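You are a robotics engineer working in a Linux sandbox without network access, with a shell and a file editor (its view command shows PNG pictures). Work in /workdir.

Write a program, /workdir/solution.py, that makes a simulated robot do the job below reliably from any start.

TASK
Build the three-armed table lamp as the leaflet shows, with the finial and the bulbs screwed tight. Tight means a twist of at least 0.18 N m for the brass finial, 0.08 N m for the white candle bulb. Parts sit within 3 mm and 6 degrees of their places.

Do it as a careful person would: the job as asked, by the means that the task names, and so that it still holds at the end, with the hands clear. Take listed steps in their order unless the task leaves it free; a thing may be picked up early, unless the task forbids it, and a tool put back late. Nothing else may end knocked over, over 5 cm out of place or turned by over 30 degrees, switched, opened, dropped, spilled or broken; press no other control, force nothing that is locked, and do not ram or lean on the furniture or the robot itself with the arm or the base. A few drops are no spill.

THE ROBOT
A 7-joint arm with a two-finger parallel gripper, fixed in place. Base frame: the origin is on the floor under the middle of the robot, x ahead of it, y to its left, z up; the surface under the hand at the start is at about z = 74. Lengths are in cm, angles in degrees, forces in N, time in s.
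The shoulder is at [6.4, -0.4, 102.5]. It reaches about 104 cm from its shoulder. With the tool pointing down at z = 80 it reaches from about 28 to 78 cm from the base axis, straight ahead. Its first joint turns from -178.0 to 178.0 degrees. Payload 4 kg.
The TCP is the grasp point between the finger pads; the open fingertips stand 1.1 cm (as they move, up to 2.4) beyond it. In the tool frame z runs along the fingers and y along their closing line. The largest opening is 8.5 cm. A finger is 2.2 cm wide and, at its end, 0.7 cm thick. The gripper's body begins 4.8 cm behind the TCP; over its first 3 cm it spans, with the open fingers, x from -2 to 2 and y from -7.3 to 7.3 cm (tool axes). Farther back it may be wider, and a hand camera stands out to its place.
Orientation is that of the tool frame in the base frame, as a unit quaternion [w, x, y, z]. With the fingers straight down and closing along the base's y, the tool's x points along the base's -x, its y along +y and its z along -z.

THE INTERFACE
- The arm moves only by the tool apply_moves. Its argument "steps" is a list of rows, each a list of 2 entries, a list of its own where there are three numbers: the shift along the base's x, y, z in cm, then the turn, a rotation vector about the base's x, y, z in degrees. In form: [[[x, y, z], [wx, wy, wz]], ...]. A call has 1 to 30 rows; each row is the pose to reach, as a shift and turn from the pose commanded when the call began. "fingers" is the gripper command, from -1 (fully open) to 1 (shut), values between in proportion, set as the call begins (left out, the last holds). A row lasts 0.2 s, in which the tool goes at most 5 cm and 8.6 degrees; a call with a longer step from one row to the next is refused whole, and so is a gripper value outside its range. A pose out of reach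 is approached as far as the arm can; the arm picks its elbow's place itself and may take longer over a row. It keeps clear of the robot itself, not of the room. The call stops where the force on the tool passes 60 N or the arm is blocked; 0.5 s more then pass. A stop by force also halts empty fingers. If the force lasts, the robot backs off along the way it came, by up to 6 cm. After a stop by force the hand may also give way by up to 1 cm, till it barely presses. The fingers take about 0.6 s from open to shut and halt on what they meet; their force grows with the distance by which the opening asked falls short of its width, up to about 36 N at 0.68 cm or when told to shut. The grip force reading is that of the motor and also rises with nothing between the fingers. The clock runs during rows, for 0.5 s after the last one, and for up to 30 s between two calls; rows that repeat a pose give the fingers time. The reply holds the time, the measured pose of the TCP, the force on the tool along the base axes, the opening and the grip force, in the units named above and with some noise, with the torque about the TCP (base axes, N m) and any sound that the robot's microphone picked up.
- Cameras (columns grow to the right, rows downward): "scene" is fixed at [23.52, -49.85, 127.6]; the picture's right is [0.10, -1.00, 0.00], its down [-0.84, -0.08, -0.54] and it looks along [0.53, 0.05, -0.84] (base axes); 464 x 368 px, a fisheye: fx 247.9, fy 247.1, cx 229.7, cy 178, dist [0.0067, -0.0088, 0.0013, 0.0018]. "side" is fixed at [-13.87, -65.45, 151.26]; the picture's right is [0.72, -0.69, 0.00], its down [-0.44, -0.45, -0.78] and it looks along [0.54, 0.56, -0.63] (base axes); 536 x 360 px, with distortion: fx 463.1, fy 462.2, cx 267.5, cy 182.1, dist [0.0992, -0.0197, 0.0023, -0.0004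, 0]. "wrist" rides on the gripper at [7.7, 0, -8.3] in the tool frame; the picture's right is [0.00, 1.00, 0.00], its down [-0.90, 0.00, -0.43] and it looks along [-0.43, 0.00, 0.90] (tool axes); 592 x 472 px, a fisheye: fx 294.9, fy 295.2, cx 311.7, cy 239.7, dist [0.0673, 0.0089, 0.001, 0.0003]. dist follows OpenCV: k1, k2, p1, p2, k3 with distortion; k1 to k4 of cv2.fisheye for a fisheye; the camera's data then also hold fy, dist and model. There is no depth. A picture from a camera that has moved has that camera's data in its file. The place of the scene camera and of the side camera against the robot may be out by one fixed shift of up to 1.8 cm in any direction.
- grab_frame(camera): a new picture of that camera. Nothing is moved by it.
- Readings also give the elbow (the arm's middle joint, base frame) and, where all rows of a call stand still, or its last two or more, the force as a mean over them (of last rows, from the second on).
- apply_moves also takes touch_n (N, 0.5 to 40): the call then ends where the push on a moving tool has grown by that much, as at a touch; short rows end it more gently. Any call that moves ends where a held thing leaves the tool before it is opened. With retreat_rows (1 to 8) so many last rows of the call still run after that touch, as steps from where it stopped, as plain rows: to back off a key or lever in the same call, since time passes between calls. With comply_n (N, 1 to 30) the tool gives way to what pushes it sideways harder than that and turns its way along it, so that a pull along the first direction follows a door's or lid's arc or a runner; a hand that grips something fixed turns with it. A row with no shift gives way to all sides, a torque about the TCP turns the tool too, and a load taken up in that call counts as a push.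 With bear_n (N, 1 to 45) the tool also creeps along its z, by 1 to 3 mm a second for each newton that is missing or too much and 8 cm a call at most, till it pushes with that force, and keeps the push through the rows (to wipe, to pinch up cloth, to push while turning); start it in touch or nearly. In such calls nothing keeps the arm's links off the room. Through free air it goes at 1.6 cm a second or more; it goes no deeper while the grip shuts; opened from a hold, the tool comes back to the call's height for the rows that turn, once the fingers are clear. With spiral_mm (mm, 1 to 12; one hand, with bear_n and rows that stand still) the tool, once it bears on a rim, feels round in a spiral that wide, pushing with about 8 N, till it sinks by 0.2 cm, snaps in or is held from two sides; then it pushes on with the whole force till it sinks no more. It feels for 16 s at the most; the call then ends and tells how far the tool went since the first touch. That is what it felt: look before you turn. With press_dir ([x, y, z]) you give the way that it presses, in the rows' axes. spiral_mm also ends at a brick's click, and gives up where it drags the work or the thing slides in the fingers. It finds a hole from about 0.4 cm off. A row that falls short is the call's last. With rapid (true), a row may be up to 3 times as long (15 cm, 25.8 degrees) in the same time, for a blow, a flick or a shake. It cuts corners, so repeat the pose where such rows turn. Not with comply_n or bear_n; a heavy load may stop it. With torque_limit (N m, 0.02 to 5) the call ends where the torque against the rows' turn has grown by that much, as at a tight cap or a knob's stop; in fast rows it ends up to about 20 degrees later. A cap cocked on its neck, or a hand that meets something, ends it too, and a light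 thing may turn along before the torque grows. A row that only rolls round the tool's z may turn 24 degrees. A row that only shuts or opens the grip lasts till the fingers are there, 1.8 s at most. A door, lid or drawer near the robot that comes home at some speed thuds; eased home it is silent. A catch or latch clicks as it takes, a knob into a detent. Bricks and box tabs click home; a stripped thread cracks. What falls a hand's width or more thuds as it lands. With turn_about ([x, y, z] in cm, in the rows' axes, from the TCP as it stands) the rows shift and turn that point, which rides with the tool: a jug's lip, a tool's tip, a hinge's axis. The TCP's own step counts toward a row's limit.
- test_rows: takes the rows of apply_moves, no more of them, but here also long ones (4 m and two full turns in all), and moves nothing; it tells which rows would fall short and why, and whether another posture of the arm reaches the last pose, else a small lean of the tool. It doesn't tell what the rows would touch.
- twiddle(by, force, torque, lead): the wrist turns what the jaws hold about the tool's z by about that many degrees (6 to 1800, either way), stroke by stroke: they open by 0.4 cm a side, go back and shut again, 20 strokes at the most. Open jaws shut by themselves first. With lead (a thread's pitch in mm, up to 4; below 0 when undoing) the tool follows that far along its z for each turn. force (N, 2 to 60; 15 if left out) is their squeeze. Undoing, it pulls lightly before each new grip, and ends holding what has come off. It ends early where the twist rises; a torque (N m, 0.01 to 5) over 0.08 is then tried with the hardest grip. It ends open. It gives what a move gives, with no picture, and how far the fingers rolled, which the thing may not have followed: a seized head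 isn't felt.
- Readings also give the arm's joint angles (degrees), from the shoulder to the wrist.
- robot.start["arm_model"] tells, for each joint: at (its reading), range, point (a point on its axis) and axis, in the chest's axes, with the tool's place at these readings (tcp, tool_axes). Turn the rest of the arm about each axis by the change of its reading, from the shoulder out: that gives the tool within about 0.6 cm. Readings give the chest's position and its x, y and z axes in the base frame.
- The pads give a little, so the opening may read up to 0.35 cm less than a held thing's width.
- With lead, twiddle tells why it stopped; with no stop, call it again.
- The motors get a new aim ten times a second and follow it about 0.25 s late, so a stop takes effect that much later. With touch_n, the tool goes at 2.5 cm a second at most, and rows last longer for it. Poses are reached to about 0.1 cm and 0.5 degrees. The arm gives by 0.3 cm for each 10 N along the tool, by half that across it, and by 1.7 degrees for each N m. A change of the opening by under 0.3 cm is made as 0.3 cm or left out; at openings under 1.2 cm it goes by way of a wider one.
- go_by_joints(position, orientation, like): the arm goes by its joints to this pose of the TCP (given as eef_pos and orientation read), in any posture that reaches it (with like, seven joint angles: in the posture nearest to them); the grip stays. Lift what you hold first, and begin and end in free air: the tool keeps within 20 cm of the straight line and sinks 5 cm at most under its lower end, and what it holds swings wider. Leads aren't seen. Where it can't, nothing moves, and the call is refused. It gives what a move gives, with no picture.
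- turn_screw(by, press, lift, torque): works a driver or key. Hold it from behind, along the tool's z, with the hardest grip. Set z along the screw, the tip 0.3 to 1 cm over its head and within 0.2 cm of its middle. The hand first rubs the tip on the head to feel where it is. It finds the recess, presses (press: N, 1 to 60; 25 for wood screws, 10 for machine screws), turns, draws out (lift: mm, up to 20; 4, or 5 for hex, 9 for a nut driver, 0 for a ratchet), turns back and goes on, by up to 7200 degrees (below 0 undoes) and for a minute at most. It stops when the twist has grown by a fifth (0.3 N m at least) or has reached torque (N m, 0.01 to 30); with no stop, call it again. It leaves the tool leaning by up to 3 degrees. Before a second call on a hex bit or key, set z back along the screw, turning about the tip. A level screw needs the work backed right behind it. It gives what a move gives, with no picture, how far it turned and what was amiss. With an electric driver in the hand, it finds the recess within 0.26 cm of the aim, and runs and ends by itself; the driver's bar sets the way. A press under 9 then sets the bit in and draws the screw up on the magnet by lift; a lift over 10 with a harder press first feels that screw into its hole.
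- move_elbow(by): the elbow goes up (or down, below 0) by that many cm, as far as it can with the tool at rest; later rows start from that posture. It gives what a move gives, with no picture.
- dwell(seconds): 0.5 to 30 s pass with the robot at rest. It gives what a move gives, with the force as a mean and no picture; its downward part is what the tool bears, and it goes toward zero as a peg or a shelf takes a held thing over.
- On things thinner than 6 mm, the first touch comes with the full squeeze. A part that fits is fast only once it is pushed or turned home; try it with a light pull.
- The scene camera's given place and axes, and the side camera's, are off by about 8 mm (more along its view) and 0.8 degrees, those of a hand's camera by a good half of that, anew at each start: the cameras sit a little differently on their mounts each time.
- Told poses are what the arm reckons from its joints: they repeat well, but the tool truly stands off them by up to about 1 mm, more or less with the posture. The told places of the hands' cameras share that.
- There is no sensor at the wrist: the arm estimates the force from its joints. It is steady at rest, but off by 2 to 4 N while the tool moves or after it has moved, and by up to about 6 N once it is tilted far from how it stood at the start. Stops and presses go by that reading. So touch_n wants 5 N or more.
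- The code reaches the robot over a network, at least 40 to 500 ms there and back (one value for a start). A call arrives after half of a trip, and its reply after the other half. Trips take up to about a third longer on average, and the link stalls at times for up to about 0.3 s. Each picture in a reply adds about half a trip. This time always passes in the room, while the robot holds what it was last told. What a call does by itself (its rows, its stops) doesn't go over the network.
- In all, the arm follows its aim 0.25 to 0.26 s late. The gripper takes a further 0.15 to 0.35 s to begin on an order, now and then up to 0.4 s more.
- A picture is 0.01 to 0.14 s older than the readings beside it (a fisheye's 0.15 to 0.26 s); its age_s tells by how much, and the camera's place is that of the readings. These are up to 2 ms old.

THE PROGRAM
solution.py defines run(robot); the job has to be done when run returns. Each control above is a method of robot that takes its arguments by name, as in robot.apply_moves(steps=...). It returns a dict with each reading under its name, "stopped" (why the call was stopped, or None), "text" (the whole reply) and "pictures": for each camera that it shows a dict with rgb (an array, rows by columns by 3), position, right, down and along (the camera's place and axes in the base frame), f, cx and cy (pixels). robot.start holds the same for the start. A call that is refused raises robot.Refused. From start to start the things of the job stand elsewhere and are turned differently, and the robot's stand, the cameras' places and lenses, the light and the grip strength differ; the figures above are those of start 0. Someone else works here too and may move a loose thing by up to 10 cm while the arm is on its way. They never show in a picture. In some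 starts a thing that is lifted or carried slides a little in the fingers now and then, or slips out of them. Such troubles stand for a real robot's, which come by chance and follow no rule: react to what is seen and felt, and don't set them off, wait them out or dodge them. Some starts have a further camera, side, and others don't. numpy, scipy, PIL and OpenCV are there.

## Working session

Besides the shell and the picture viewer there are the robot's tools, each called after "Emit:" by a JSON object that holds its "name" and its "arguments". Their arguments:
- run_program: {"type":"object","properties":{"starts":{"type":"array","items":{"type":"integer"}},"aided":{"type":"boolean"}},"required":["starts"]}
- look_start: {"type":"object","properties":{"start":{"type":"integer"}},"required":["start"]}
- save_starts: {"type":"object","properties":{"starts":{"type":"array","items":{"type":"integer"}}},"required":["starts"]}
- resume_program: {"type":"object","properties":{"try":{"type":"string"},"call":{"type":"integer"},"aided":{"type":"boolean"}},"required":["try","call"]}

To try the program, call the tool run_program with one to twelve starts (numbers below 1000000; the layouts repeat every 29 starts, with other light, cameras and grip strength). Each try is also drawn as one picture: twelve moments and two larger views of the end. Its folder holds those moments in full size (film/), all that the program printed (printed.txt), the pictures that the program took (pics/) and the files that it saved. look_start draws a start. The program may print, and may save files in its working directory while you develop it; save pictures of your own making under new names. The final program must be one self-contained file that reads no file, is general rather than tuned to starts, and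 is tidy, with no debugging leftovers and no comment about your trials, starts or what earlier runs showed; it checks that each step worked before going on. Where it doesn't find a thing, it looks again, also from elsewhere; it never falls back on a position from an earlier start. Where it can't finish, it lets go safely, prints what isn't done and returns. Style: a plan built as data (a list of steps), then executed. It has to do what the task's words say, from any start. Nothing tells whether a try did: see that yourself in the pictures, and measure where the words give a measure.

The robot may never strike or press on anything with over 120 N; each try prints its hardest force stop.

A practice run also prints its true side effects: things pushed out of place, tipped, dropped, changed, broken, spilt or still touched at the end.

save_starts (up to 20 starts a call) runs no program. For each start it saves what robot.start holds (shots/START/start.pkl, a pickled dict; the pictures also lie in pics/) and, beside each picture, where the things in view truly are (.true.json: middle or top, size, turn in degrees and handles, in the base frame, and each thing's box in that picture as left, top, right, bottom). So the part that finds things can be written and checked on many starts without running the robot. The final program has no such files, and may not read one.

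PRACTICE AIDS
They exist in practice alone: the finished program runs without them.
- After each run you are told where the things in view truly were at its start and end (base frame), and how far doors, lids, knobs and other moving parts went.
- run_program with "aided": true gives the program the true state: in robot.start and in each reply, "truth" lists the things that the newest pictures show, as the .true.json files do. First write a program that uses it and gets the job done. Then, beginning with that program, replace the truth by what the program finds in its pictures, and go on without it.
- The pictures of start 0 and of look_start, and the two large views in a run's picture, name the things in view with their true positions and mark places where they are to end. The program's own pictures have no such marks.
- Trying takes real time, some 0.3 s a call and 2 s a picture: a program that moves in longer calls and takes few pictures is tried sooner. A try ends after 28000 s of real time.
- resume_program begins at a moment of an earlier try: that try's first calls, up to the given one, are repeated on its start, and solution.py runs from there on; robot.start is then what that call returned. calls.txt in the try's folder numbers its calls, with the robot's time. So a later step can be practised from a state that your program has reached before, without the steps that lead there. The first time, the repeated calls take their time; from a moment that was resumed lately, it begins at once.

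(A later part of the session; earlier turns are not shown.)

View /workdir/v/side0.png

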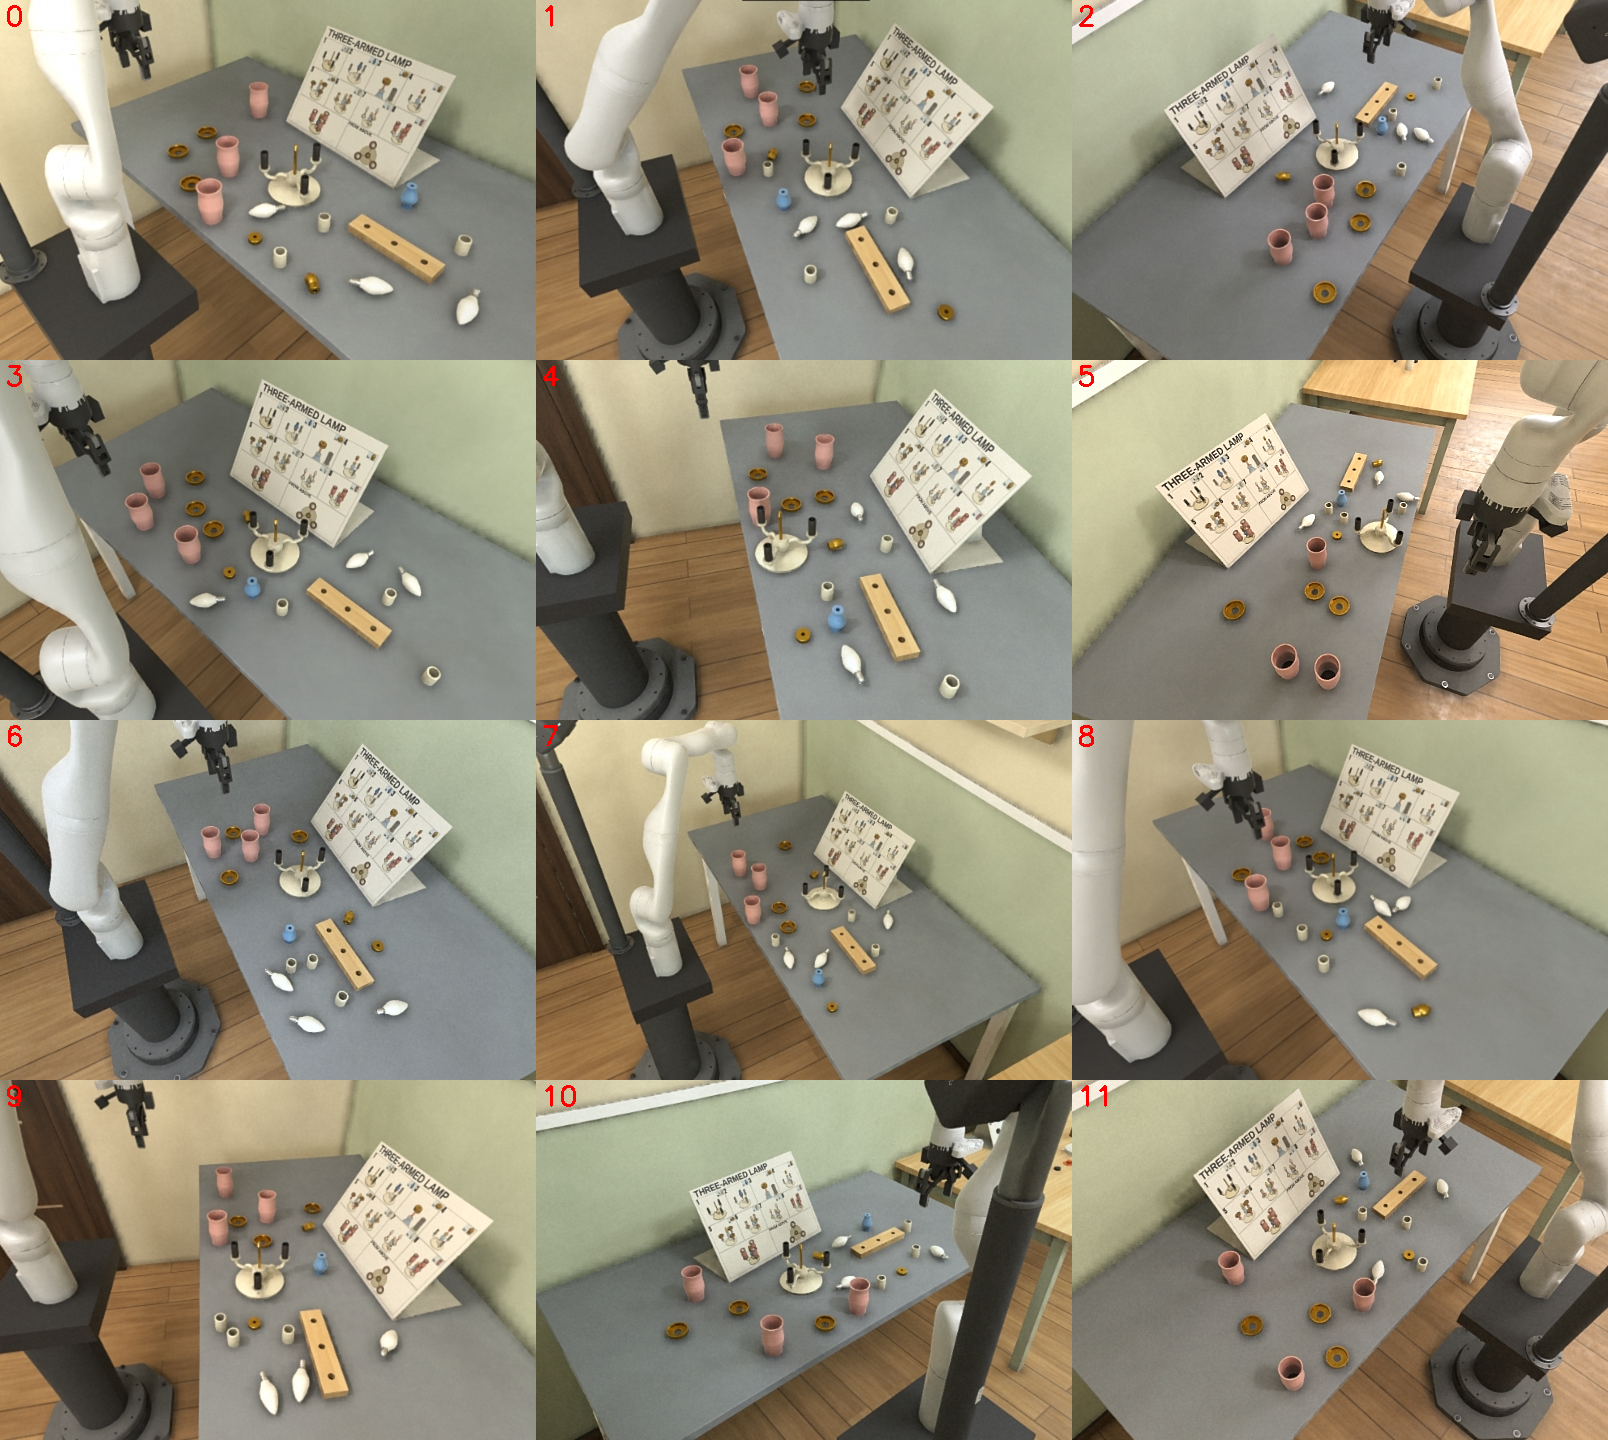

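View /workdir/v/side1.png

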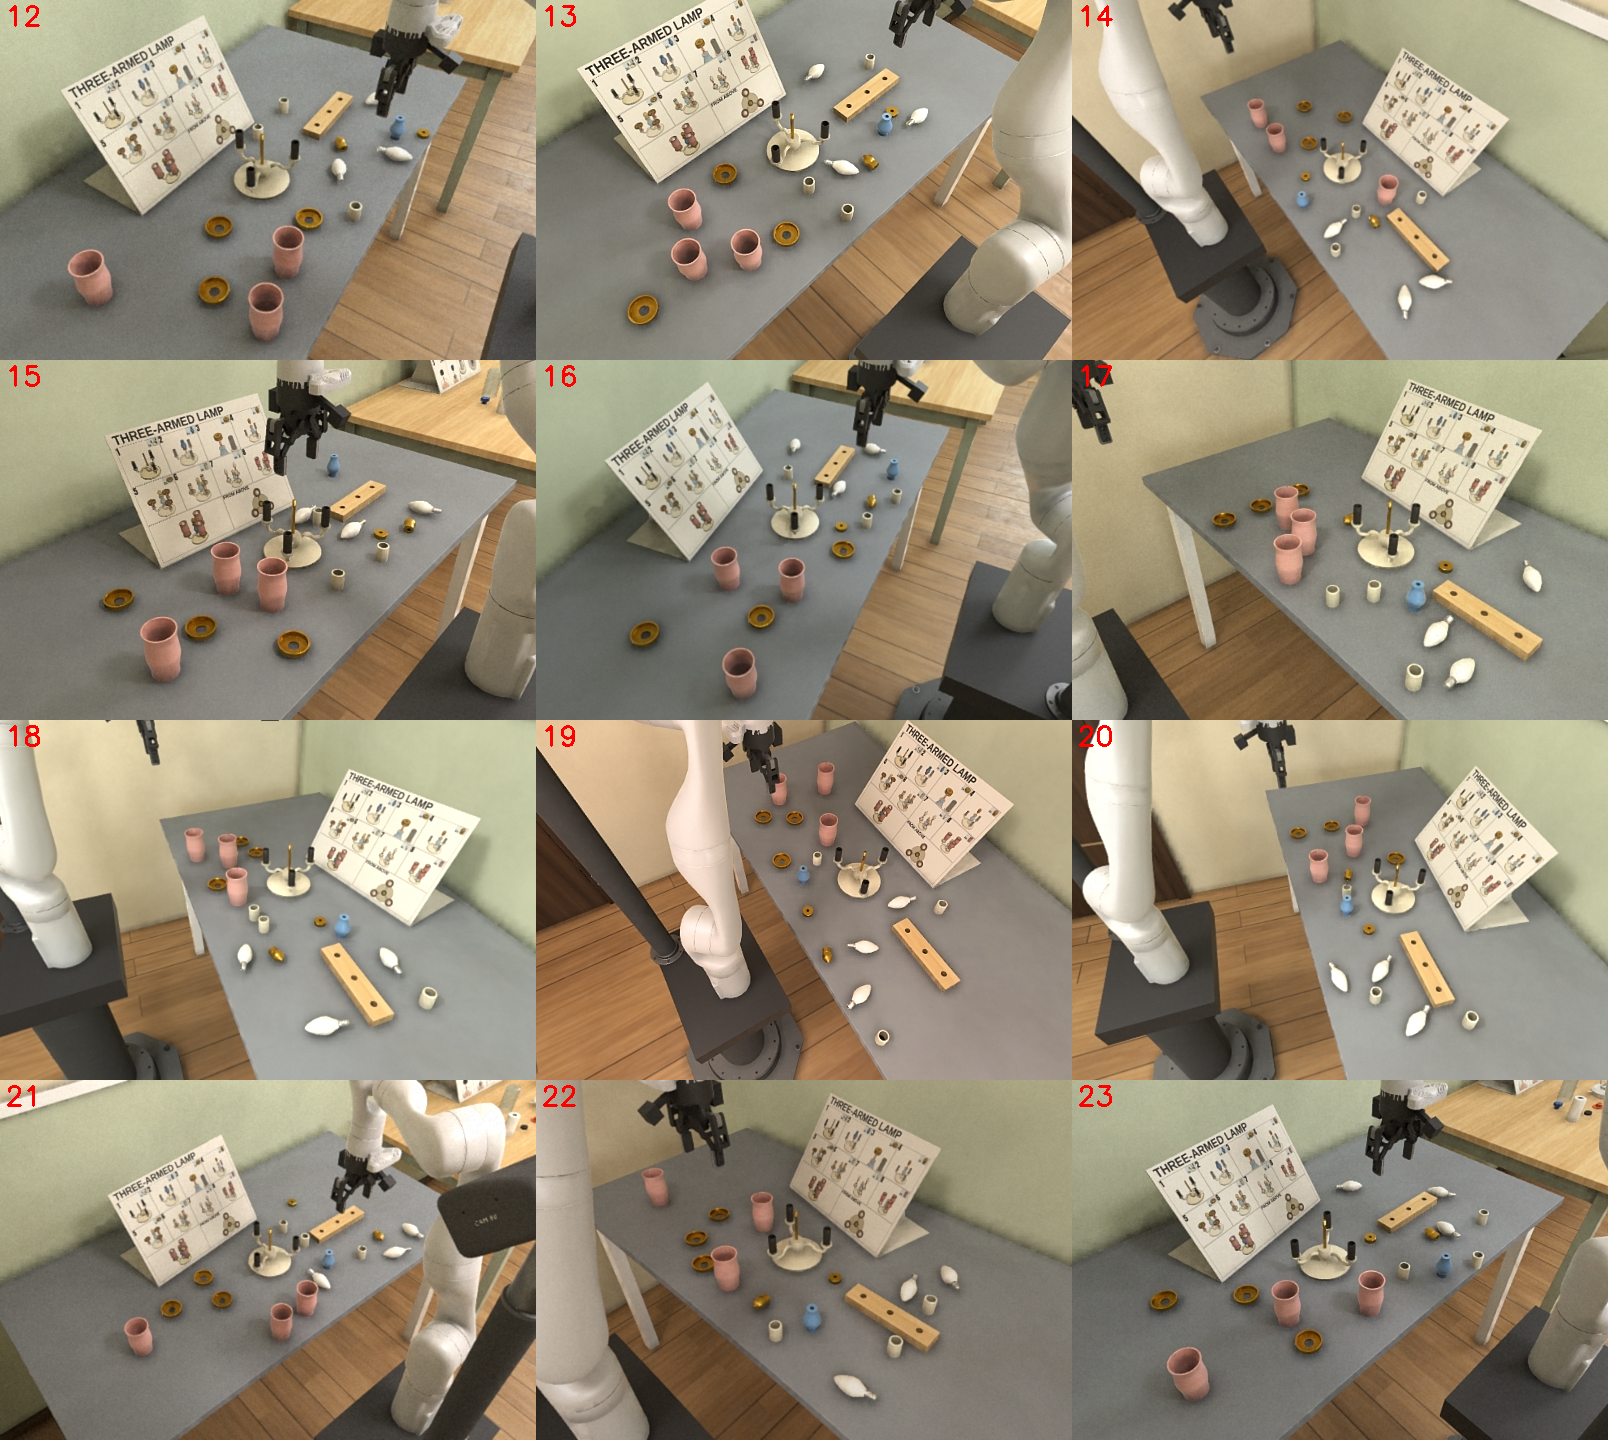

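```bash
mkdir -p /workdir/dev && cd /workdir && cat > dev/cam.py <<'E'
import numpy as np, cv2, json
class Cam:
    def __init__(s, p):
        s.pos=np.array(p['position'],float)
        R=np.array([p['right'],p['down'],p['along']],float)
        u,_,vt=np.linalg.svd(R); s.R=u@vt
        s.fx=p['f']; s.fy=p.get('fy',p['f']); s.cx=p['cx']; s.cy=p['cy']
        s.dist=np.array(p.get('dist',[0,0,0,0,0]),float); s.model=p.get('model','radial')
        s.rgb=p.get('rgb')
    def project(s,P):
        P=np.asarray(P,float); q=(P-s.pos)@s.R.T
        x,y,z=q[...,0],q[...,1],q[...,2]
        k=s.dist
        if s.model=='fisheye':
            r=np.hypot(x,y); t=np.arctan2(r,z); t2=t*t
            td=t*(1+t2*(k[0]+t2*(k[1]+t2*(k[2]+t2*k[3]))))
            f=td/np.maximum(r,1e-9); u,v=x*f,y*f
        else:
            a,b=x/z,y/z; r2=a*a+b*b; g=1+r2*(k[0]+r2*(k[1]+r2*k[4]))
            u=a*g+2*k[2]*a*b+k[3]*(r2+2*a*a); v=b*g+k[2]*(r2+2*b*b)+2*k[3]*a*b
        return np.stack([u*s.fx+s.cx,v*s.fy+s.cy],-1)
    def ray(s,uv):
        uv=np.asarray(uv,float); u=(uv[...,0]-s.cx)/s.fx; v=(uv[...,1]-s.cy)/s.fy; k=s.dist
        if s.model=='fisheye':
            td=np.hypot(u,v); t=td.copy()
            for _ in range(12):
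                t2=t*t; t=td/(1+t2*(k[0]+t2*(k[1]+t2*(k[2]+t2*k[3]))))
            f=np.sin(t)/np.maximum(td,1e-9); d=np.stack([u*f,v*f,np.cos(t)],-1)
        else:
            a,b=u.copy(),v.copy()
            for _ in range(12):
                r2=a*a+b*b; g=1+r2*(k[0]+r2*(k[1]+r2*k[4]))
                a,b=(u-2*k[2]*a*b-k[3]*(r2+2*a*a))/g,(v-k[2]*(r2+2*b*b)-2*k[3]*a*b)/g
            d=np.stack([a,b,np.ones_like(a)],-1); d/=np.linalg.norm(d,axis=-1,keepdims=True)
        return d@s.R
    def hit(s,uv,z):
        d=s.ray(uv); return s.pos+d*((z-s.pos[2])/d[...,2])[...,None]
def load(path):
    p=json.load(open(path.replace('.png','.json'))); p['rgb']=cv2.imread(path)[...,::-1].copy(); return Cam(p)
def tri(cams,uvs):
    A=np.zeros((3,3)); b=np.zeros(3)
    for c,uv in zip(cams,uvs):
        d=c.ray(uv); M=np.eye(3)-np.outer(d,d); A+=M; b+=M@c.pos
    return np.linalg.solve(A,b)
E
cd dev && python3 -c "
from cam import *
a=load('../shots/0/pics/000_side.png'); b=load('../shots/0/pics/000_scene.png')
print(a.hit([[286,123],[395,188],[444,165]],74))
print(tri([a,b],[[328,26],[54,36]]),tri([a,b],[[456,75],[158,27]]))
print(a.hit([[367,228],[394,243],[425,262]],76))
"
```

```text
[[ 77.40155118  20.90892372  74.        ]
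 [ 74.74783781 -21.18844392  74.        ]
 [ 92.74284427 -24.66892297  74.        ]]
[ 89.42253766  16.62750724 103.01119734] [ 98.2130666  -18.97256643  96.8106005 ]
[[ 55.64195665 -26.16866901  76.        ]
 [ 56.10110046 -33.06431443  76.        ]
 [ 56.1493502  -40.6063968   76.        ]]
```

Emit:
{"name": "look_start", "arguments": {"start": 4}}

```text
time_s: 0.0
eef_pos: [42.39, 17.86, 102.27]
orientation: [0.0, -0.001, 1.0, 0.0]
contact_force: [0.0, 0.0, 0.0]
ft_torque: [0.0, 0.0, 0.0]
width: 8.52
grasp_force: 0.0
joint angles: [-2.5, 18.8, -38.5, 92.7, 12.1, 72.7, 141.9]
elbow: [19.21, -1.2, 142.41]
chest position: [0.01, 0.0, 102.49]
chest axes: [[1.0, 0.0, 0.0], [0.0, 1.0, 0.0], [0.0, 0.0, 1.0]]
pictures: runs/003_start4/pics/000_scene.png, runs/003_start4/pics/000_wrist.png, runs/003_start4/pics/000_side.png
```

View /workdir/runs/003_start4/pics/000_side.png

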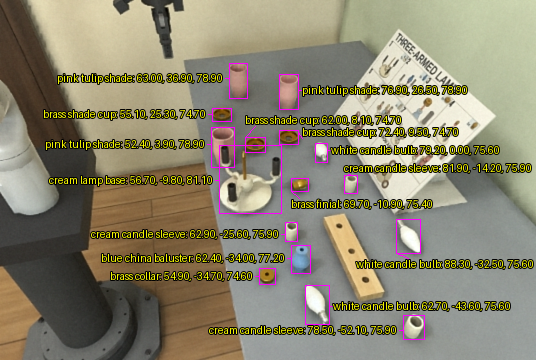

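```bash
cd /workdir && cat > dev/base0.py <<'E'
import numpy as np, cv2, time, pickle
from scipy.spatial.transform import Rotation as Rot

def q2R(q): return Rot.from_quat([q[1],q[2],q[3],q[0]]).as_matrix()
def R2q(R):
    q=Rot.from_matrix(R).as_quat(); return [float(q[3]),float(q[0]),float(q[1]),float(q[2])]
def rot(axis,deg): 
    a=np.array(axis,float); return Rot.from_rotvec(a/np.linalg.norm(a)*np.radians(deg)).as_matrix()
DOWN=np.diag([-1.,1.,-1.])
def pose(yaw=0,pitch=0):
    "fingers down, then leaning so they point along +yaw direction by pitch"
    return rot([0,0,1],yaw)@rot([0,1,0],-pitch)@DOWN
class Arm:
    def __init__(s,robot):
        s.r=robot; s.last=robot.start; s.p=np.array(s.last['eef_pos'],float); s.R=q2R(s.last['orientation'])
    def sync(s,o):
        s.last=o; s.p=np.array(o['eef_pos'],float); s.R=q2R(o['orientation'])
    def move(s,p=None,R=None,step=4.,rstep=8.,hold=0,**kw):
        p=s.p if p is None else np.array(p,float); R=s.R if R is None else R
        while True:
            d=p-s.p; w=np.degrees(Rot.from_matrix(R@s.R.T).as_rotvec())
            n=max(1,int(np.ceil(max(np.linalg.norm(d)/step,np.linalg.norm(w)/rstep))))
            m=min(n,30-hold)
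            rows=[[list(d*(i+1)/n),list(w*(i+1)/n)] for i in range(m)]
            rows+=[rows[-1]]*hold
            o=s.r.apply_moves(steps=[[[float(x) for x in a],[float(x) for x in b]] for a,b in rows],**kw)
            s.last=o
            if o['stopped']:
                print('STOP',o['stopped']); s.sync(o); return o
            s.p=s.p+d*m/n; s.R=Rot.from_rotvec(np.radians(w*m/n)).as_matrix()@s.R
            if m==n: return o
E
cat dev/base0.py > solution.py; cat >> solution.py <<'E'
def run(robot):
    a=Arm(robot)
    print([m for m in dir(robot) if not m.startswith('_')])
    t=time.time()
    o=a.move([45,0,112]); print(o['text']); print(o.keys(), o['pictures'].keys(), time.time()-t)
    t=time.time()
    o=robot.grab_frame(camera='wrist'); print(o['text'], time.time()-t)
    # leaflet
    n=np.array([-np.cos(np.radians(30)),0,np.sin(np.radians(30))])
    up=np.array([np.sin(np.radians(30)),0,np.cos(np.radians(30))])
    foot=np.array([76,0,74.])
    R=pose(0,34.5)
    for h,y,dist in [(17,0,30),(24,11,20),(24,0,20),(24,-11,20),(17,-11,20),(17,0,20),(17,11,20)]:
        c=foot+up*h+n*dist+[0,y,0]
        p=c-R@np.array([7.7,0,-8.3])
        o=a.move(p,R); print(p,o['eef_pos'],o['joint angles'],o['stopped'])
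        o=robot.grab_frame(camera='wrist')
    print(o['text'])
    print(o.get('truth'))
E
```

```text
(no output)
```

Emit:
{"name": "run_program", "arguments": {"starts": [0], "aided": true}}

```text
start 0: the program ran to its end; ended at 17 s after 16 calls; force stops 0; side effects: none; picture: runs/004_start0/film.png
truly, at the start (base frame, cm): cream lamp base middle [54.3, -5.0, 81.1], turned -90.0 degrees; blue china baluster middle [68.7, -28.0, 77.2], turned -107.0 degrees; brass collar middle [34.1, -11.0, 74.6], turned -135.0 degrees; brass shade cup middle [35.2, 14.5, 74.7], turned 2.0 degrees; cream candle sleeve middle [64.3, -44.2, 75.9], turned -107.0 degrees; pink tulip shade middle [72.3, 29.0, 78.9], turned -150.0 degrees; brass shade cup middle [41.1, 28.7, 74.7], turned -171.0 degrees; cream candle sleeve middle [48.1, -19.2, 75.9], turned -178.0 degrees; pink tulip shade middle [31.7, 1.5, 78.9], turned -153.0 degrees; brass shade cup middle [52.9, 30.8, 74.7], turned 21.0 degrees; cream candle sleeve middle [33.3, -19.7, 75.9], turned 150.0 degrees; pink tulip shade middle [46.0, 12.4, 78.9], turned 32.0 degrees; brass finial middle [33.7, -28.4, 75.4], turned -122.0 degrees; white candle bulb middle [41.5, -37.0, 75.6], turned 26.0 degrees; white candle bulb middle [41.8, -6.8, 75.6], turned -140.0 degrees; white candle bulb middle [50.9, -52.5, 75.6], turned -94.0 degrees
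truly, at the end (base frame, cm): cream lamp base middle [54.3, -5.0, 81.1], turned -90.0 degrees; blue china baluster middle [68.7, -28.0, 77.2], turned -107.0 degrees; brass collar middle [34.1, -11.0, 74.6], turned -135.0 degrees; brass shade cup middle [35.2, 14.5, 74.7], turned 2.0 degrees; cream candle sleeve middle [64.3, -44.2, 75.9], turned -107.0 degrees; pink tulip shade middle [72.3, 29.0, 78.9], turned -150.0 degrees; brass shade cup middle [41.1, 28.7, 74.7], turned -171.0 degrees; cream candle sleeve middle [48.1, -19.2, 75.9], turned -178.0 degrees; pink tulip shade middle [31.7, 1.5, 78.9], turned -153.0 degrees; brass shade cup middle [52.9, 30.8, 74.7], turned 21.0 degrees; cream candle sleeve middle [33.3, -19.7, 75.9], turned 150.0 degrees; pink tulip shade middle [46.0, 12.4, 78.9], turned 32.0 degrees; brass finial middle [33.7, -28.4, 75.4], turned -122.0 degrees; white candle bulb middle [41.5, -37.0, 75.6], turned 26.0 degrees; white candle bulb middle [41.8, -6.8, 75.6], turned -140.0 degrees; white candle bulb middle [50.9, -52.5, 75.6], turned -94.0 degrees
46.8, -40.9, 72.9, 39.4, 37.3, 164.6] None
[78.22643534  0.         96.24351252] [78.25, -0.08, 96.17] [-18.5, 43.7, -34.9, 75.9, 42.7, 36.2, 150.5] None
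[78.22643534 11.         96.24351252] [78.27, 11.01, 96.23] [-4.2, 43.8, -30.0, 73.3, 45.6, 39.4, 138.6] None
taken
[{'name': 'cream lamp base', 'centre': [54.3, -5.0, 81.1], 'size': [16.3, 15.8, 14.2], 'yaw': -90.0, 'tilt': 0, 'foot_top_z': [74.0, 88.2]}, {'name': 'blue china baluster', 'centre': [68.7, -28.0, 77.2], 'size': [3.7, 3.5, 6.4], 'yaw': -107.0, 'tilt': 0, 'foot_top_z': [74.0, 80.4]}, {'name': 'brass collar', 'centre': [34.1, -11.0, 74.6], 'size': [3.2, 3.0, 1.2], 'yaw': -135.0, 'tilt': 0, 'foot_top_z': [74.0, 75.2]}, {'name': 'brass shade cup', 'centre': [35.2, 14.5, 74.7], 'size': [5.8, 5.7, 1.4], 'yaw': 2.0, 'tilt': 0, 'foot_top_z': [74.0, 75.4]}, {'name': 'cream candle sleeve', 'centre': [64.3, -44.2, 75.9], 'size': [2.7, 2.6, 3.9], 'yaw': -107.0, 'tilt': 0, 'foot_top_z': [74.0, 77.9]}, {'name': 'pink tulip shade', 'centre': [72.3, 29.0, 78.9], 'size': [5.8, 5.8, 9.8], 'yaw': -150.0, 'tilt': 0, 'foot_top_z': [74.0, 83.8]}, {'name': 'brass shade cup', 'centre': [41.1, 28.7, 74.7], 'size': [5.8, 5.7, 1.4], 'yaw': -171.0, 'tilt': 0, 'foot_top_z': [74.0, 75.4]}, {'name': 'cream candle sleeve', 'centre': [48.1, -19.2, 75.9], 'size': [2.7, 2.6, 3.9], 'yaw': -178.0, 'tilt': 0, 'foot_top_z': [74.0, 77.9]}, {'name': 'pink tulip shade', 'centre': [31.7, 1.5, 78.9], 'size': [5.8, 5.8, 9.8], 'yaw': -153.0, 'tilt': 0, 'foot_top_z': [74.0, 83.8]}, {'name': 'brass shade cup', 'centre': [52.9, 30.8, 74.7], 'size': [5.8, 5.7, 1.4], 'yaw': 21.0, 'tilt': 0, 'foot_top_z': [74.0, 75.4]}, {'name': 'cream candle sleeve', 'centre': [33.3, -19.7, 75.9], 'size': [2.7, 2.6, 3.9], 'yaw': 150.0, 'tilt': 0, 'foot_top_z': [74.0, 77.9]}, {'name': 'pink tulip shade', 'centre': [46.0, 12.4, 78.9], 'size': [5.8, 5.8, 9.8], 'yaw': 32.0, 'tilt': 0, 'foot_top_z': [74.0, 83.8]}, {'name': 'brass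 finial', 'centre': [33.7, -28.4, 75.4], 'size': [2.8, 2.8, 4.3], 'yaw': -122.0, 'tilt': 84, 'foot_top_z': [73.8, 77.0]}, {'name': 'white candle bulb', 'centre': [41.5, -37.0, 75.6], 'size': [3.4, 3.4, 8.8], 'yaw': 26.0, 'tilt': 97, 'foot_top_z': [72.8, 78.4]}, {'name': 'white candle bulb', 'centre': [41.8, -6.8, 75.6], 'size': [3.4, 3.4, 8.8], 'yaw': -140.0, 'tilt': 97, 'foot_top_z': [72.8, 78.4]}, {'name': 'white candle bulb', 'centre': [50.9, -52.5, 75.6], 'size': [3.4, 3.4, 8.8], 'yaw': -94.0, 'tilt': 97, 'foot_top_z': [72.8, 78.4]}]
```

```bash
cd /workdir/runs/004_start0 && ls . pics film; cut -c1-400 printed.txt; cut -c1-200 calls.txt
```

```text
.:
calls.txt
film
film.png
pics
printed.txt
solution.py

film:
00_0s.png
01_0s.png
02_6s.png
03_6s.png
04_6s.png
05_6s.png
06_13s.png
07_13s.png
08_13s.png
09_13s.png
10_17s.png
11_17s.png

pics:
000_scene.json
000_scene.png
000_side.json
000_side.png
000_wrist.json
000_wrist.png
002_wrist.json
002_wrist.png
005_wrist.json
005_wrist.png
007_wrist.json
007_wrist.png
009_wrist.json
009_wrist.png
011_wrist.json
011_wrist.png
014_wrist.json
014_wrist.png
016_wrist.json
016_wrist.png
018_wrist.json
018_wrist.png
['Refused', 'start']
time_s: 3.1
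eef_pos: [45.01, -0.05, 111.97]
orientation: [0.0, 0.0, 1.0, 0.0]
contact_force: [-0.7, -0.8, 0.8]
ft_torque: [0.21, -0.05, -0.07]
width: 8.51
grasp_force: 0.0
joint angles: [-18.4, 11.8, -23.3, 80.6, 4.6, 88.5, 175.5]
elbow: [13.81, -3.19, 143.71]
joints allow a turn about the tool's z of: [360.0, 0.0]
chest position: [0.01, -0.0, 102.49]
chest axes: [[1.0, 0.0, 0.0], [0.0, 1.0, 0.0], [0.0, 0.0, 1.0]]
dict_keys(['stopped', 'text', 'time_s', 'eef_pos', 'orientation', 'contact_force', 'ft_torque', 'width', 'grasp_force', 'joint angles', 'elbow', "joints allow a turn about the tool's z of", 'chest position', 'chest axes', 'truth', 'pictures']) dict_keys([]) 1.1711819171905518
taken 0.7019124031066895
[ 69.56618131   0.         101.24351252] [69.59, -0.08, 101.24] [-14.6, 26.9, -21.5, 90.5, 21.0, 30.9, 163.3] None
[ 81.72643534  11.         102.30569035] [81.7, 10.9, 102.23] [2.8, 43.7, -17.4, 57.8, 25.7, 47.8, 155.9] None
[ 81.72643534   0.         102.30569035] [81.73, 0.1, 102.34] [-10.5, 42.8, -22.7, 60.7, 22.7, 45.3, 167.1] None
[ 81.72643534 -11.         102.30569035] [81.74, -11.01, 102.33] [-26.1, 47.0, -36.6, 57.2, 29.0, 48.4, 174.6] None
[ 78.22643534 -11.          96.24351252] [78.32, -10.97, 96.23] [-31.8, 46.8, -40.9, 72.9, 39.4, 37.3, 164.6] None
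[78.22643534  0.         96.24351252] [78.25, -0.08, 96.17] [-18.5, 43.7, -34.9, 75.9, 42.7, 36.2, 150.5] None
[78.22643534 11.         96.24351252] [78.27, 11.01, 96.23] [-4.2, 43.8, -30.0, 73.3, 45.6, 39.4, 138.6] None
taken
[{'name': 'cream lamp base', 'centre': [54.3, -5.0, 81.1], 'size': [16.3, 15.8, 14.2], 'yaw': -90.0, 'tilt': 0, 'foot_top_z': [74.0, 88.2]}, {'name': 'blue china baluster', 'centre': [68.7, -28.0, 77.2], 'size': [3.7, 3.5, 6.4], 'yaw': -107.0, 'tilt': 0, 'foot_top_z': [74.0, 80.4]}, {'name': 'brass collar', 'centre': [34.1, -11.0, 74.6], 'size': [3.2, 3.0, 1.2], 'yaw': -135.0, 'tilt': 0, 'foot_top
1 3.1 s apply_moves
2 3.2 s grab_frame
3 6.1 s apply_moves
4 6.2 s grab_frame
5 8.0 s apply_moves
6 8.2 s grab_frame
7 9.4 s apply_moves
8 9.6 s grab_frame
9 10.8 s apply_moves
10 11.0 s grab_frame
11 12.8 s apply_moves
12 12.9 s grab_frame
13 14.9 s apply_moves
14 15.0 s grab_frame
15 16.5 s apply_moves
16 16.6 s grab_frame
```

```bash
cd /workdir && cat > /tmp/c.py <<'E'
import sys; sys.path.insert(0,'dev')
from cam import *
ims=[cv2.resize(cv2.imread(f'runs/004_start0/pics/{n}_wrist.png')[::-1,::-1],None,fx=1.5,fy=1.5,interpolation=cv2.INTER_CUBIC) for n in ['007','011','018','014']]
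cv2.imwrite('v/a.png',np.vstack([np.hstack(ims[:2]),np.hstack(ims[2:])]))
E
python3 /tmp/c.py
```

```text
(no output)
```

View /workdir/v/a.png

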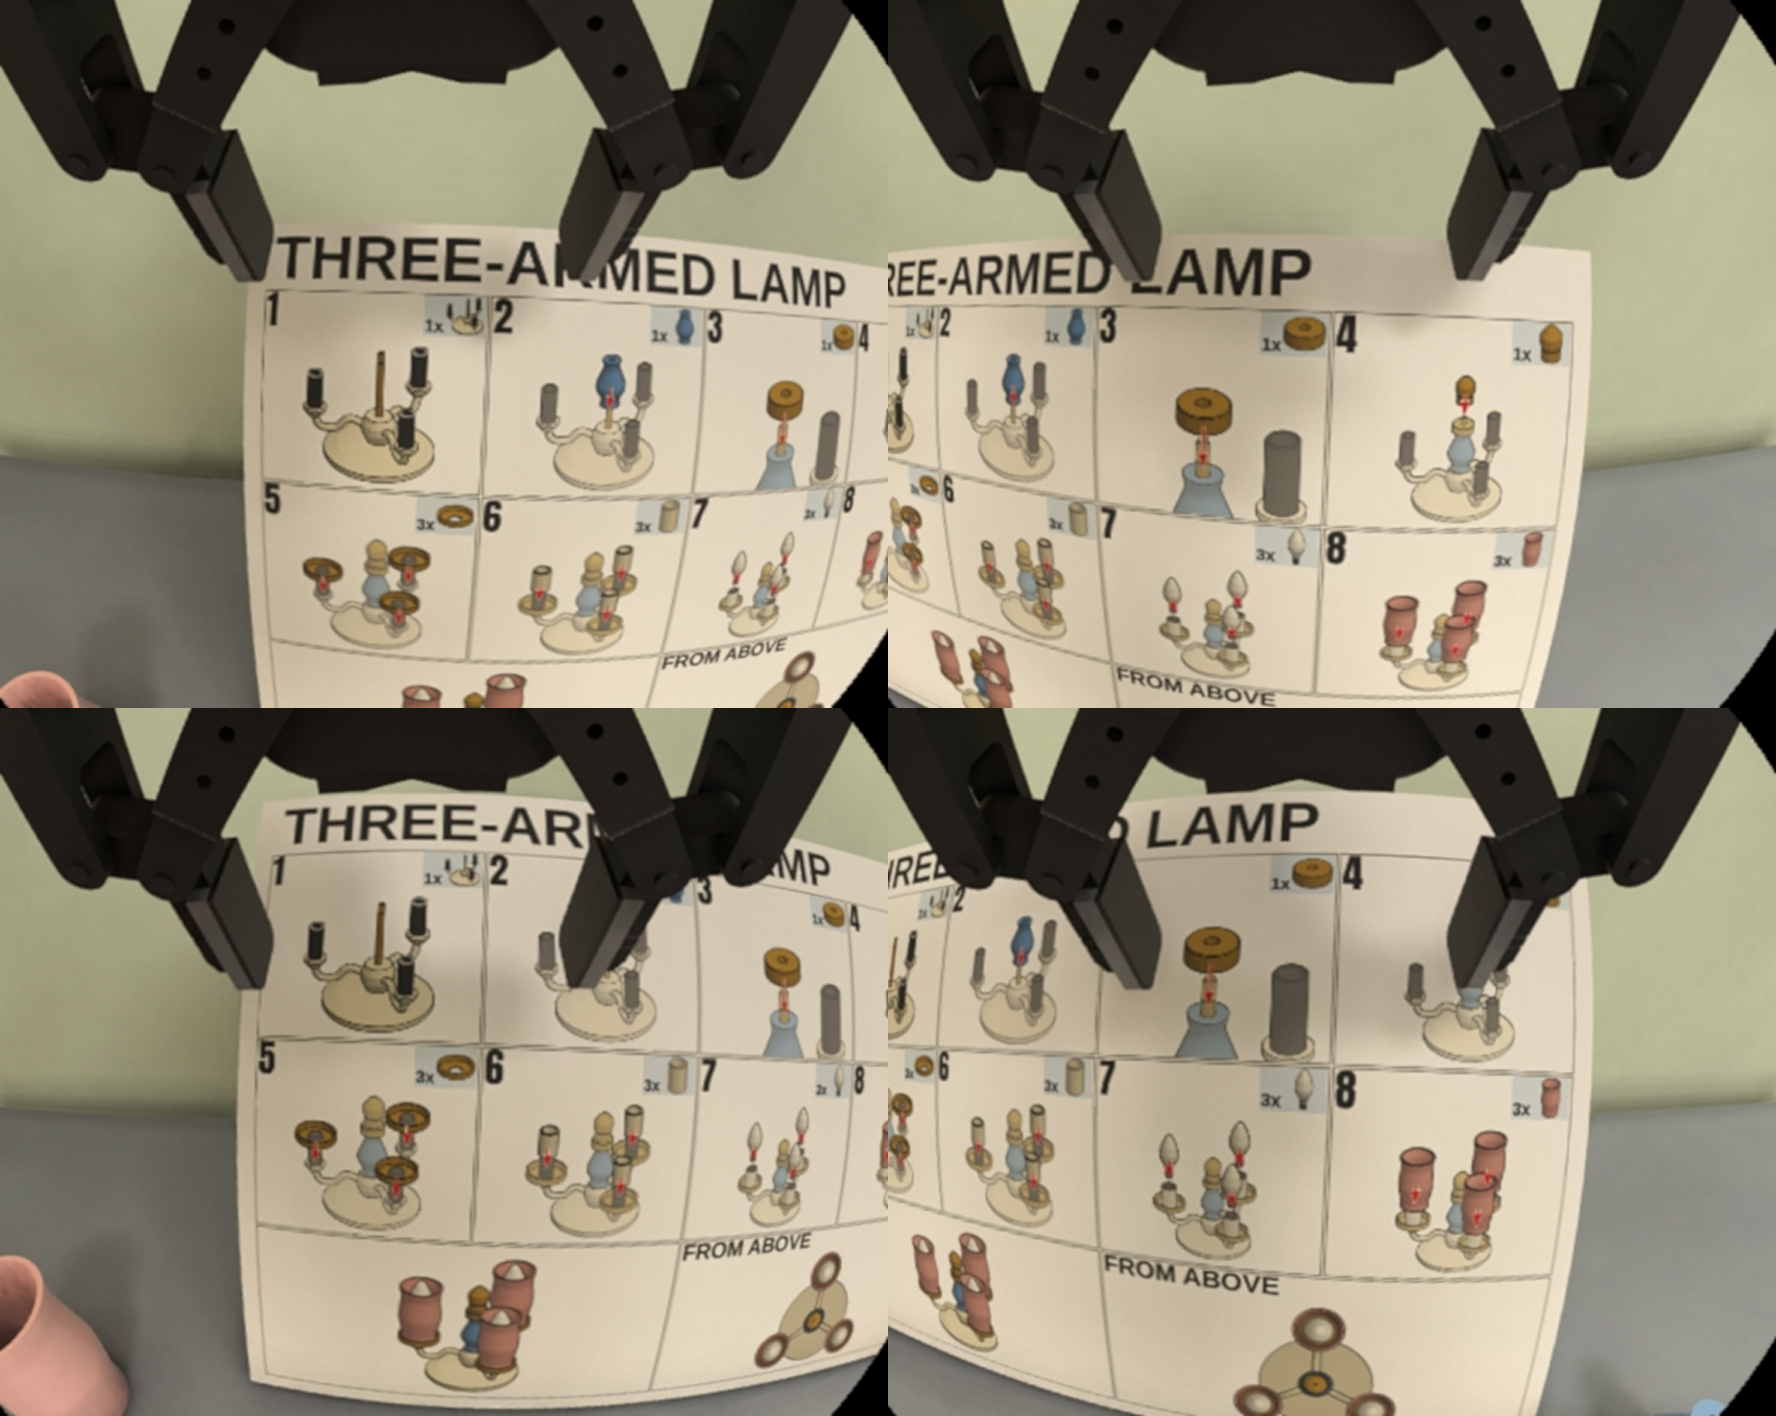

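```bash
cd /workdir && cat dev/base0.py > solution.py; cat >> solution.py <<'E'
def run(robot):
    a=Arm(robot); log=[]
    def snap(tag,cam='wrist'):
        o=robot.grab_frame(camera=cam)
        log.append((tag,cam,{k:v for k,v in a.last.items() if k not in('pictures','truth')},o['pictures'][cam]))
        return o
    def go(p,R):
        try:
            o=robot.go_by_joints(position=[float(x) for x in p],orientation=R2q(R))
        except robot.Refused as e:
            print('REF',e); return False
        a.last=o; a.p=np.array(p,float); a.R=R
        print(np.round(p,1),o['eef_pos'],o['joint angles'],o['stopped'],o['time_s'])
        a.last=robot.dwell(seconds=0.5)
        return True
    def view(t,yaw,pitch,dist,tag):
        R=pose(yaw,pitch); al=R@np.array([-0.43,0,0.90]); c=np.array(t)-al*dist
        p=c-R@np.array([7.7,0,-8.3])
        hi=max(p[2],100)
        if a.p[2]<100: a.move([a.p[0],a.p[1],100])
        if not go([p[0],p[1],hi],R): return
        if hi>p[2]: a.move(p,hold=2)
        snap(tag)
    o=snap('s'); print({k:v for k,v in o.items() if k not in('pictures','truth')})
    L=[54.3,-5,84]
    for yaw in (0,60,120,180,-120,-60): view(L,yaw,0,24,'lamp')
    view(L,0,-25,24,'lamp'); view(L,90,-25,22,'lamp');view(L,0,30,24,'lamp');view(L,70,40,24,'lamp');view(L,-60,25,24,'lamp')
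    for tag,t,yaw in [('baluster',[68.7,-28,77],10),('sleeve',[64.3,-44.2,76],-20),('bulb',[50.9,-52.5,75.6],-4),('finial',[33.7,-28.4,75.4],-122),('collar',[34.1,-11,74.6],100),('cup',[52.9,30.8,74.7],0),('shade',[72.3,29,79],0),('rack',[56,-33,76],0)]:
        view(t,yaw,-20,22 if tag=='shade' else 18,tag)
        view(t,yaw,10,22 if tag=='shade' else 18,tag)
        view(t,yaw,35 if tag in('collar','finial') else 42,22 if tag=='shade' else 19,tag)
    a.move([a.p[0],a.p[1],100])
    for yaw in (0,-90):
        go([52,-47,97],pose(yaw,0)); snap('hand','scene'); snap('hand','side')
    for f in (-.5,0,.5,1):
        a.move(fingers=f,hold=3); print(f,a.last['width']); snap('fing'); 
    pickle.dump(log,open('log.pkl','wb'))
E
```

```text
(no output)
```

Emit:
{"name": "run_program", "arguments": {"starts": [0]}}

```text
start 0: the program ran to its end; ended at 323 s after 172 calls; force stops 0; side effects: none; picture: runs/005_start0/film.png
truly, at the start (base frame, cm): cream lamp base middle [54.3, -5.0, 81.1], turned -90.0 degrees; blue china baluster middle [68.7, -28.0, 77.2], turned -107.0 degrees; brass collar middle [34.1, -11.0, 74.6], turned -135.0 degrees; brass shade cup middle [35.2, 14.5, 74.7], turned 2.0 degrees; cream candle sleeve middle [64.3, -44.2, 75.9], turned -107.0 degrees; pink tulip shade middle [72.3, 29.0, 78.9], turned -150.0 degrees; brass shade cup middle [41.1, 28.7, 74.7], turned -171.0 degrees; cream candle sleeve middle [48.1, -19.2, 75.9], turned -178.0 degrees; pink tulip shade middle [31.7, 1.5, 78.9], turned -153.0 degrees; brass shade cup middle [52.9, 30.8, 74.7], turned 21.0 degrees; cream candle sleeve middle [33.3, -19.7, 75.9], turned 150.0 degrees; pink tulip shade middle [46.0, 12.4, 78.9], turned 32.0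 degrees; brass finial middle [33.7, -28.4, 75.4], turned -122.0 degrees; white candle bulb middle [41.5, -37.0, 75.6], turned 26.0 degrees; white candle bulb middle [41.8, -6.8, 75.6], turned -140.0 degrees; white candle bulb middle [50.9, -52.5, 75.6], turned -94.0 degrees
truly, at the end (base frame, cm): cream lamp base middle [54.3, -5.0, 81.1], turned -90.0 degrees; blue china baluster middle [68.7, -28.0, 77.2], turned -107.0 degrees; brass collar middle [34.1, -11.0, 74.6], turned -135.0 degrees; brass shade cup middle [35.2, 14.5, 74.7], turned 2.0 degrees; cream candle sleeve middle [64.3, -44.2, 75.9], turned -107.0 degrees; pink tulip shade middle [72.3, 29.0, 78.9], turned -150.0 degrees; brass shade cup middle [41.1, 28.7, 74.7], turned -171.0 degrees; cream candle sleeve middle [48.1, -19.2, 75.9], turned -178.0 degrees; pink tulip shade middle [31.7, 1.5, 78.9], turned -153.0 degrees; brass shade cup middle [52.9, 30.8, 74.7], turned 21.0 degrees; cream candle sleeve middle [33.3, -19.7, 75.9], turned 150.0 degrees; pink tulip shade middle [46.0, 12.4, 78.9], turned 32.0 degrees; brass finial middle [33.7, -28.4, 75.4], turned -122.0 degrees; white candle bulb middle [41.5, -37.0, 75.6], turned 26.0 degrees; white candle bulb middle [41.8, -6.8, 75.6], turned -140.0 degrees; white candle bulb middle [50.9, -52.5, 75.6], turned -94.0 degrees
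] [50.7, -14.94, 100.03] [104.0, -44.3, 121.2, 85.7, -3.4, 71.6, -83.8] None 87.2
[ 50.3   1.9 100. ] [50.33, 1.98, 99.95] [7.7, 17.8, -15.0, 100.5, 33.2, 62.7, 82.5] None 100.4
REF it found no way there; nothing moved
[ 67.3 -28.2 100. ] [67.27, -28.24, 99.95] [-19.1, 49.7, 26.5, 41.1, -27.0, 85.4, -133.6] None 115.9
[ 62.6 -29.1 100. ] [62.61, -29.1, 100.06] [-48.9, 31.3, -10.2, 88.9, -43.5, 40.2, -99.4] None 123.7
REF it found no way there; nothing moved
[ 63.  -43.7 100. ] [63.0, -43.72, 99.98] [-31.4, 59.4, 44.3, 22.8, -42.9, 94.3, -153.0] None 132.6
[ 58.4 -42.1 100. ] [58.45, -42.03, 100.05] [-43.2, 29.8, 5.3, 90.6, -45.8, 28.6, -118.3] None 141.8
REF it found no way there; nothing moved
[ 49.5 -52.4 100. ] [49.53, -52.4, 99.97] [-53.8, 52.1, -0.3, 34.1, -7.3, 87.4, -130.5] None 150.6
[ 44.7 -52.1 100. ] [44.67, -52.11, 100.03] [-81.6, 38.7, -19.8, 77.2, -32.9, 50.6, -98.1] None 158.2
[ 32.3 -30.7 100. ] [32.34, -30.64, 99.99] [-93.2, 29.6, -47.7, 89.9, 2.5, 75.1, 105.5] None 174.2
[ 34.4 -27.2 100. ] [34.45, -27.21, 99.97] [-61.9, 16.8, -33.1, 99.5, 20.5, 68.1, 79.6] None 181.5
[ 36.6 -23.8 100. ] [36.59, -23.81, 99.96] [-29.6, 21.9, -23.1, 101.4, 40.3, 79.2, 49.4] None 188.7
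[ 33.6  -8.4 100. ] [33.66, -8.37, 99.98] [-105.1, -37.5, -67.6, 119.8, -23.5, 61.8, -33.7] None 198.8
[ 34.3 -12.4 100. ] [34.35, -12.4, 100.02] [-58.5, 10.2, -31.7, 106.8, -2.6, 70.5, -52.1] None 206.6
[ 35.  -16.3 100. ] [35.05, -16.39, 100.05] [-59.1, 28.2, -18.8, 90.6, -12.8, 90.3, -36.7] None 213.3
[ 55.6  30.8 100. ] [55.45, 30.81, 99.99] [24.6, 61.1, -16.9, 18.8, 3.9, 117.8, 146.0] None 228.6
[ 51.5  30.8 100. ] [51.55, 30.8, 99.96] [28.9, 30.3, -14.2, 76.3, 14.8, 67.5, 134.3] None 237.6
[ 46.7  30.8 100. ] [46.62, 30.82, 100.05] [70.1, 16.9, 16.6, 112.3, 52.2, 37.2, 85.7] None 246.7
REF it found no way there; nothing moved
[ 68.6  29.  100. ] [68.57, 29.03, 99.97] [18.8, 53.5, -29.5, 35.5, 29.1, 86.2, 144.6] None 256.4
[ 63.3  29.  100. ] [63.28, 28.96, 100.02] [39.8, 28.3, 2.1, 93.3, 48.0, 32.8, 106.3] None 264.1
REF it found no way there; nothing moved
[ 54.6 -33.  100. ] [54.64, -33.0, 100.02] [-14.5, 38.5, 44.7, 69.4, -34.5, 76.4, -122.1] None 281.1
[ 49.8 -33.  100. ] [49.74, -32.98, 100.02] [-52.3, 20.8, 3.9, 106.1, -58.0, 42.5, -83.6] None 288.8
[ 52 -47  97] [52.02, -46.96, 97.02] [-44.2, 54.8, 6.1, 33.0, -5.1, 92.6, -132.4] None 297.8
[ 52 -47  97] [52.02, -46.97, 96.97] [-50.5, 55.9, -19.6, 32.8, 16.3, 92.7, 130.0] None 313.3
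-0.5 6.39
0 4.21
0.5 2.12
1 0.0
```

```bash
cd /workdir; head -12 runs/005_start0/printed.txt | cut -c1-200; cat > /tmp/c.py <<'E'
import sys,pickle; sys.path.insert(0,'dev')
from cam import *
log=pickle.load(open('runs/005_start0/log.pkl','rb'))
ims=[]
for i,(tag,cam,o,p) in enumerate(log):
    im=cv2.resize(p['rgb'][...,::-1],(237,189),interpolation=cv2.INTER_AREA).copy()
    cv2.putText(im,f'{i} {tag}',(3,15),0,0.5,(0,255,255),1); ims.append(im)
while len(ims)%7: ims.append(ims[0]*0)
cv2.imwrite('v/a.png',np.vstack([np.hstack(ims[j:j+7]) for j in range(0,len(ims),7)]))
E
python3 /tmp/c.py
```

```text
{'stopped': None, 'text': 'taken', 'taken': ''}
[ 51.7  -5.  100. ] [51.68, -5.09, 99.97] [-47.2, 49.9, -86.5, 84.7, 49.8, 90.9, 143.5] None 5.0
[ 53.   -7.3 100. ] [52.94, -7.3, 100.0] [22.8, 30.6, 51.7, 84.5, -24.2, 76.8, -89.4] None 20.9
[ 55.6  -7.3 100. ] [55.64, -7.31, 100.06] [-0.3, 28.3, 13.4, 77.9, -6.5, 74.6, -46.2] None 27.2
[ 56.9  -5.  100. ] [56.9, -5.0, 100.09] [-21.8, 32.4, -28.0, 74.6, 15.0, 76.5, -6.0] None 33.4
[ 55.6  -2.7 100. ] [55.63, -2.74, 99.96] [-27.8, 34.1, -43.1, 77.5, 23.1, 77.4, 44.6] None 40.0
[ 53.   -2.7 100. ] [52.98, -2.68, 99.97] [-34.9, 33.8, -53.5, 82.9, 27.3, 77.0, 99.9] None 47.0
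[ 57.5  -5.  100. ] [57.57, -5.02, 100.02] [-13.9, 56.3, -35.7, 36.1, 26.1, 117.9, 173.1] None 54.9
[ 54.3  -1.7 100. ] [54.29, -1.69, 99.99] [44.7, 35.9, 54.5, 83.7, -3.9, 71.7, -85.3] None 72.0
[ 45.4  -5.  100. ] [45.33, -5.04, 100.02] [106.7, 6.7, 128.4, 127.8, -30.4, 31.4, -136.9] None 79.9
[ 50.7 -14.9 100. ] [50.7, -14.94, 100.03] [104.0, -44.3, 121.2, 85.7, -3.4, 71.6, -83.8] None 87.2
[ 50.3   1.9 100. ] [50.33, 1.98, 99.95] [7.7, 17.8, -15.0, 100.5, 33.2, 62.7, 82.5] None 100.4
```

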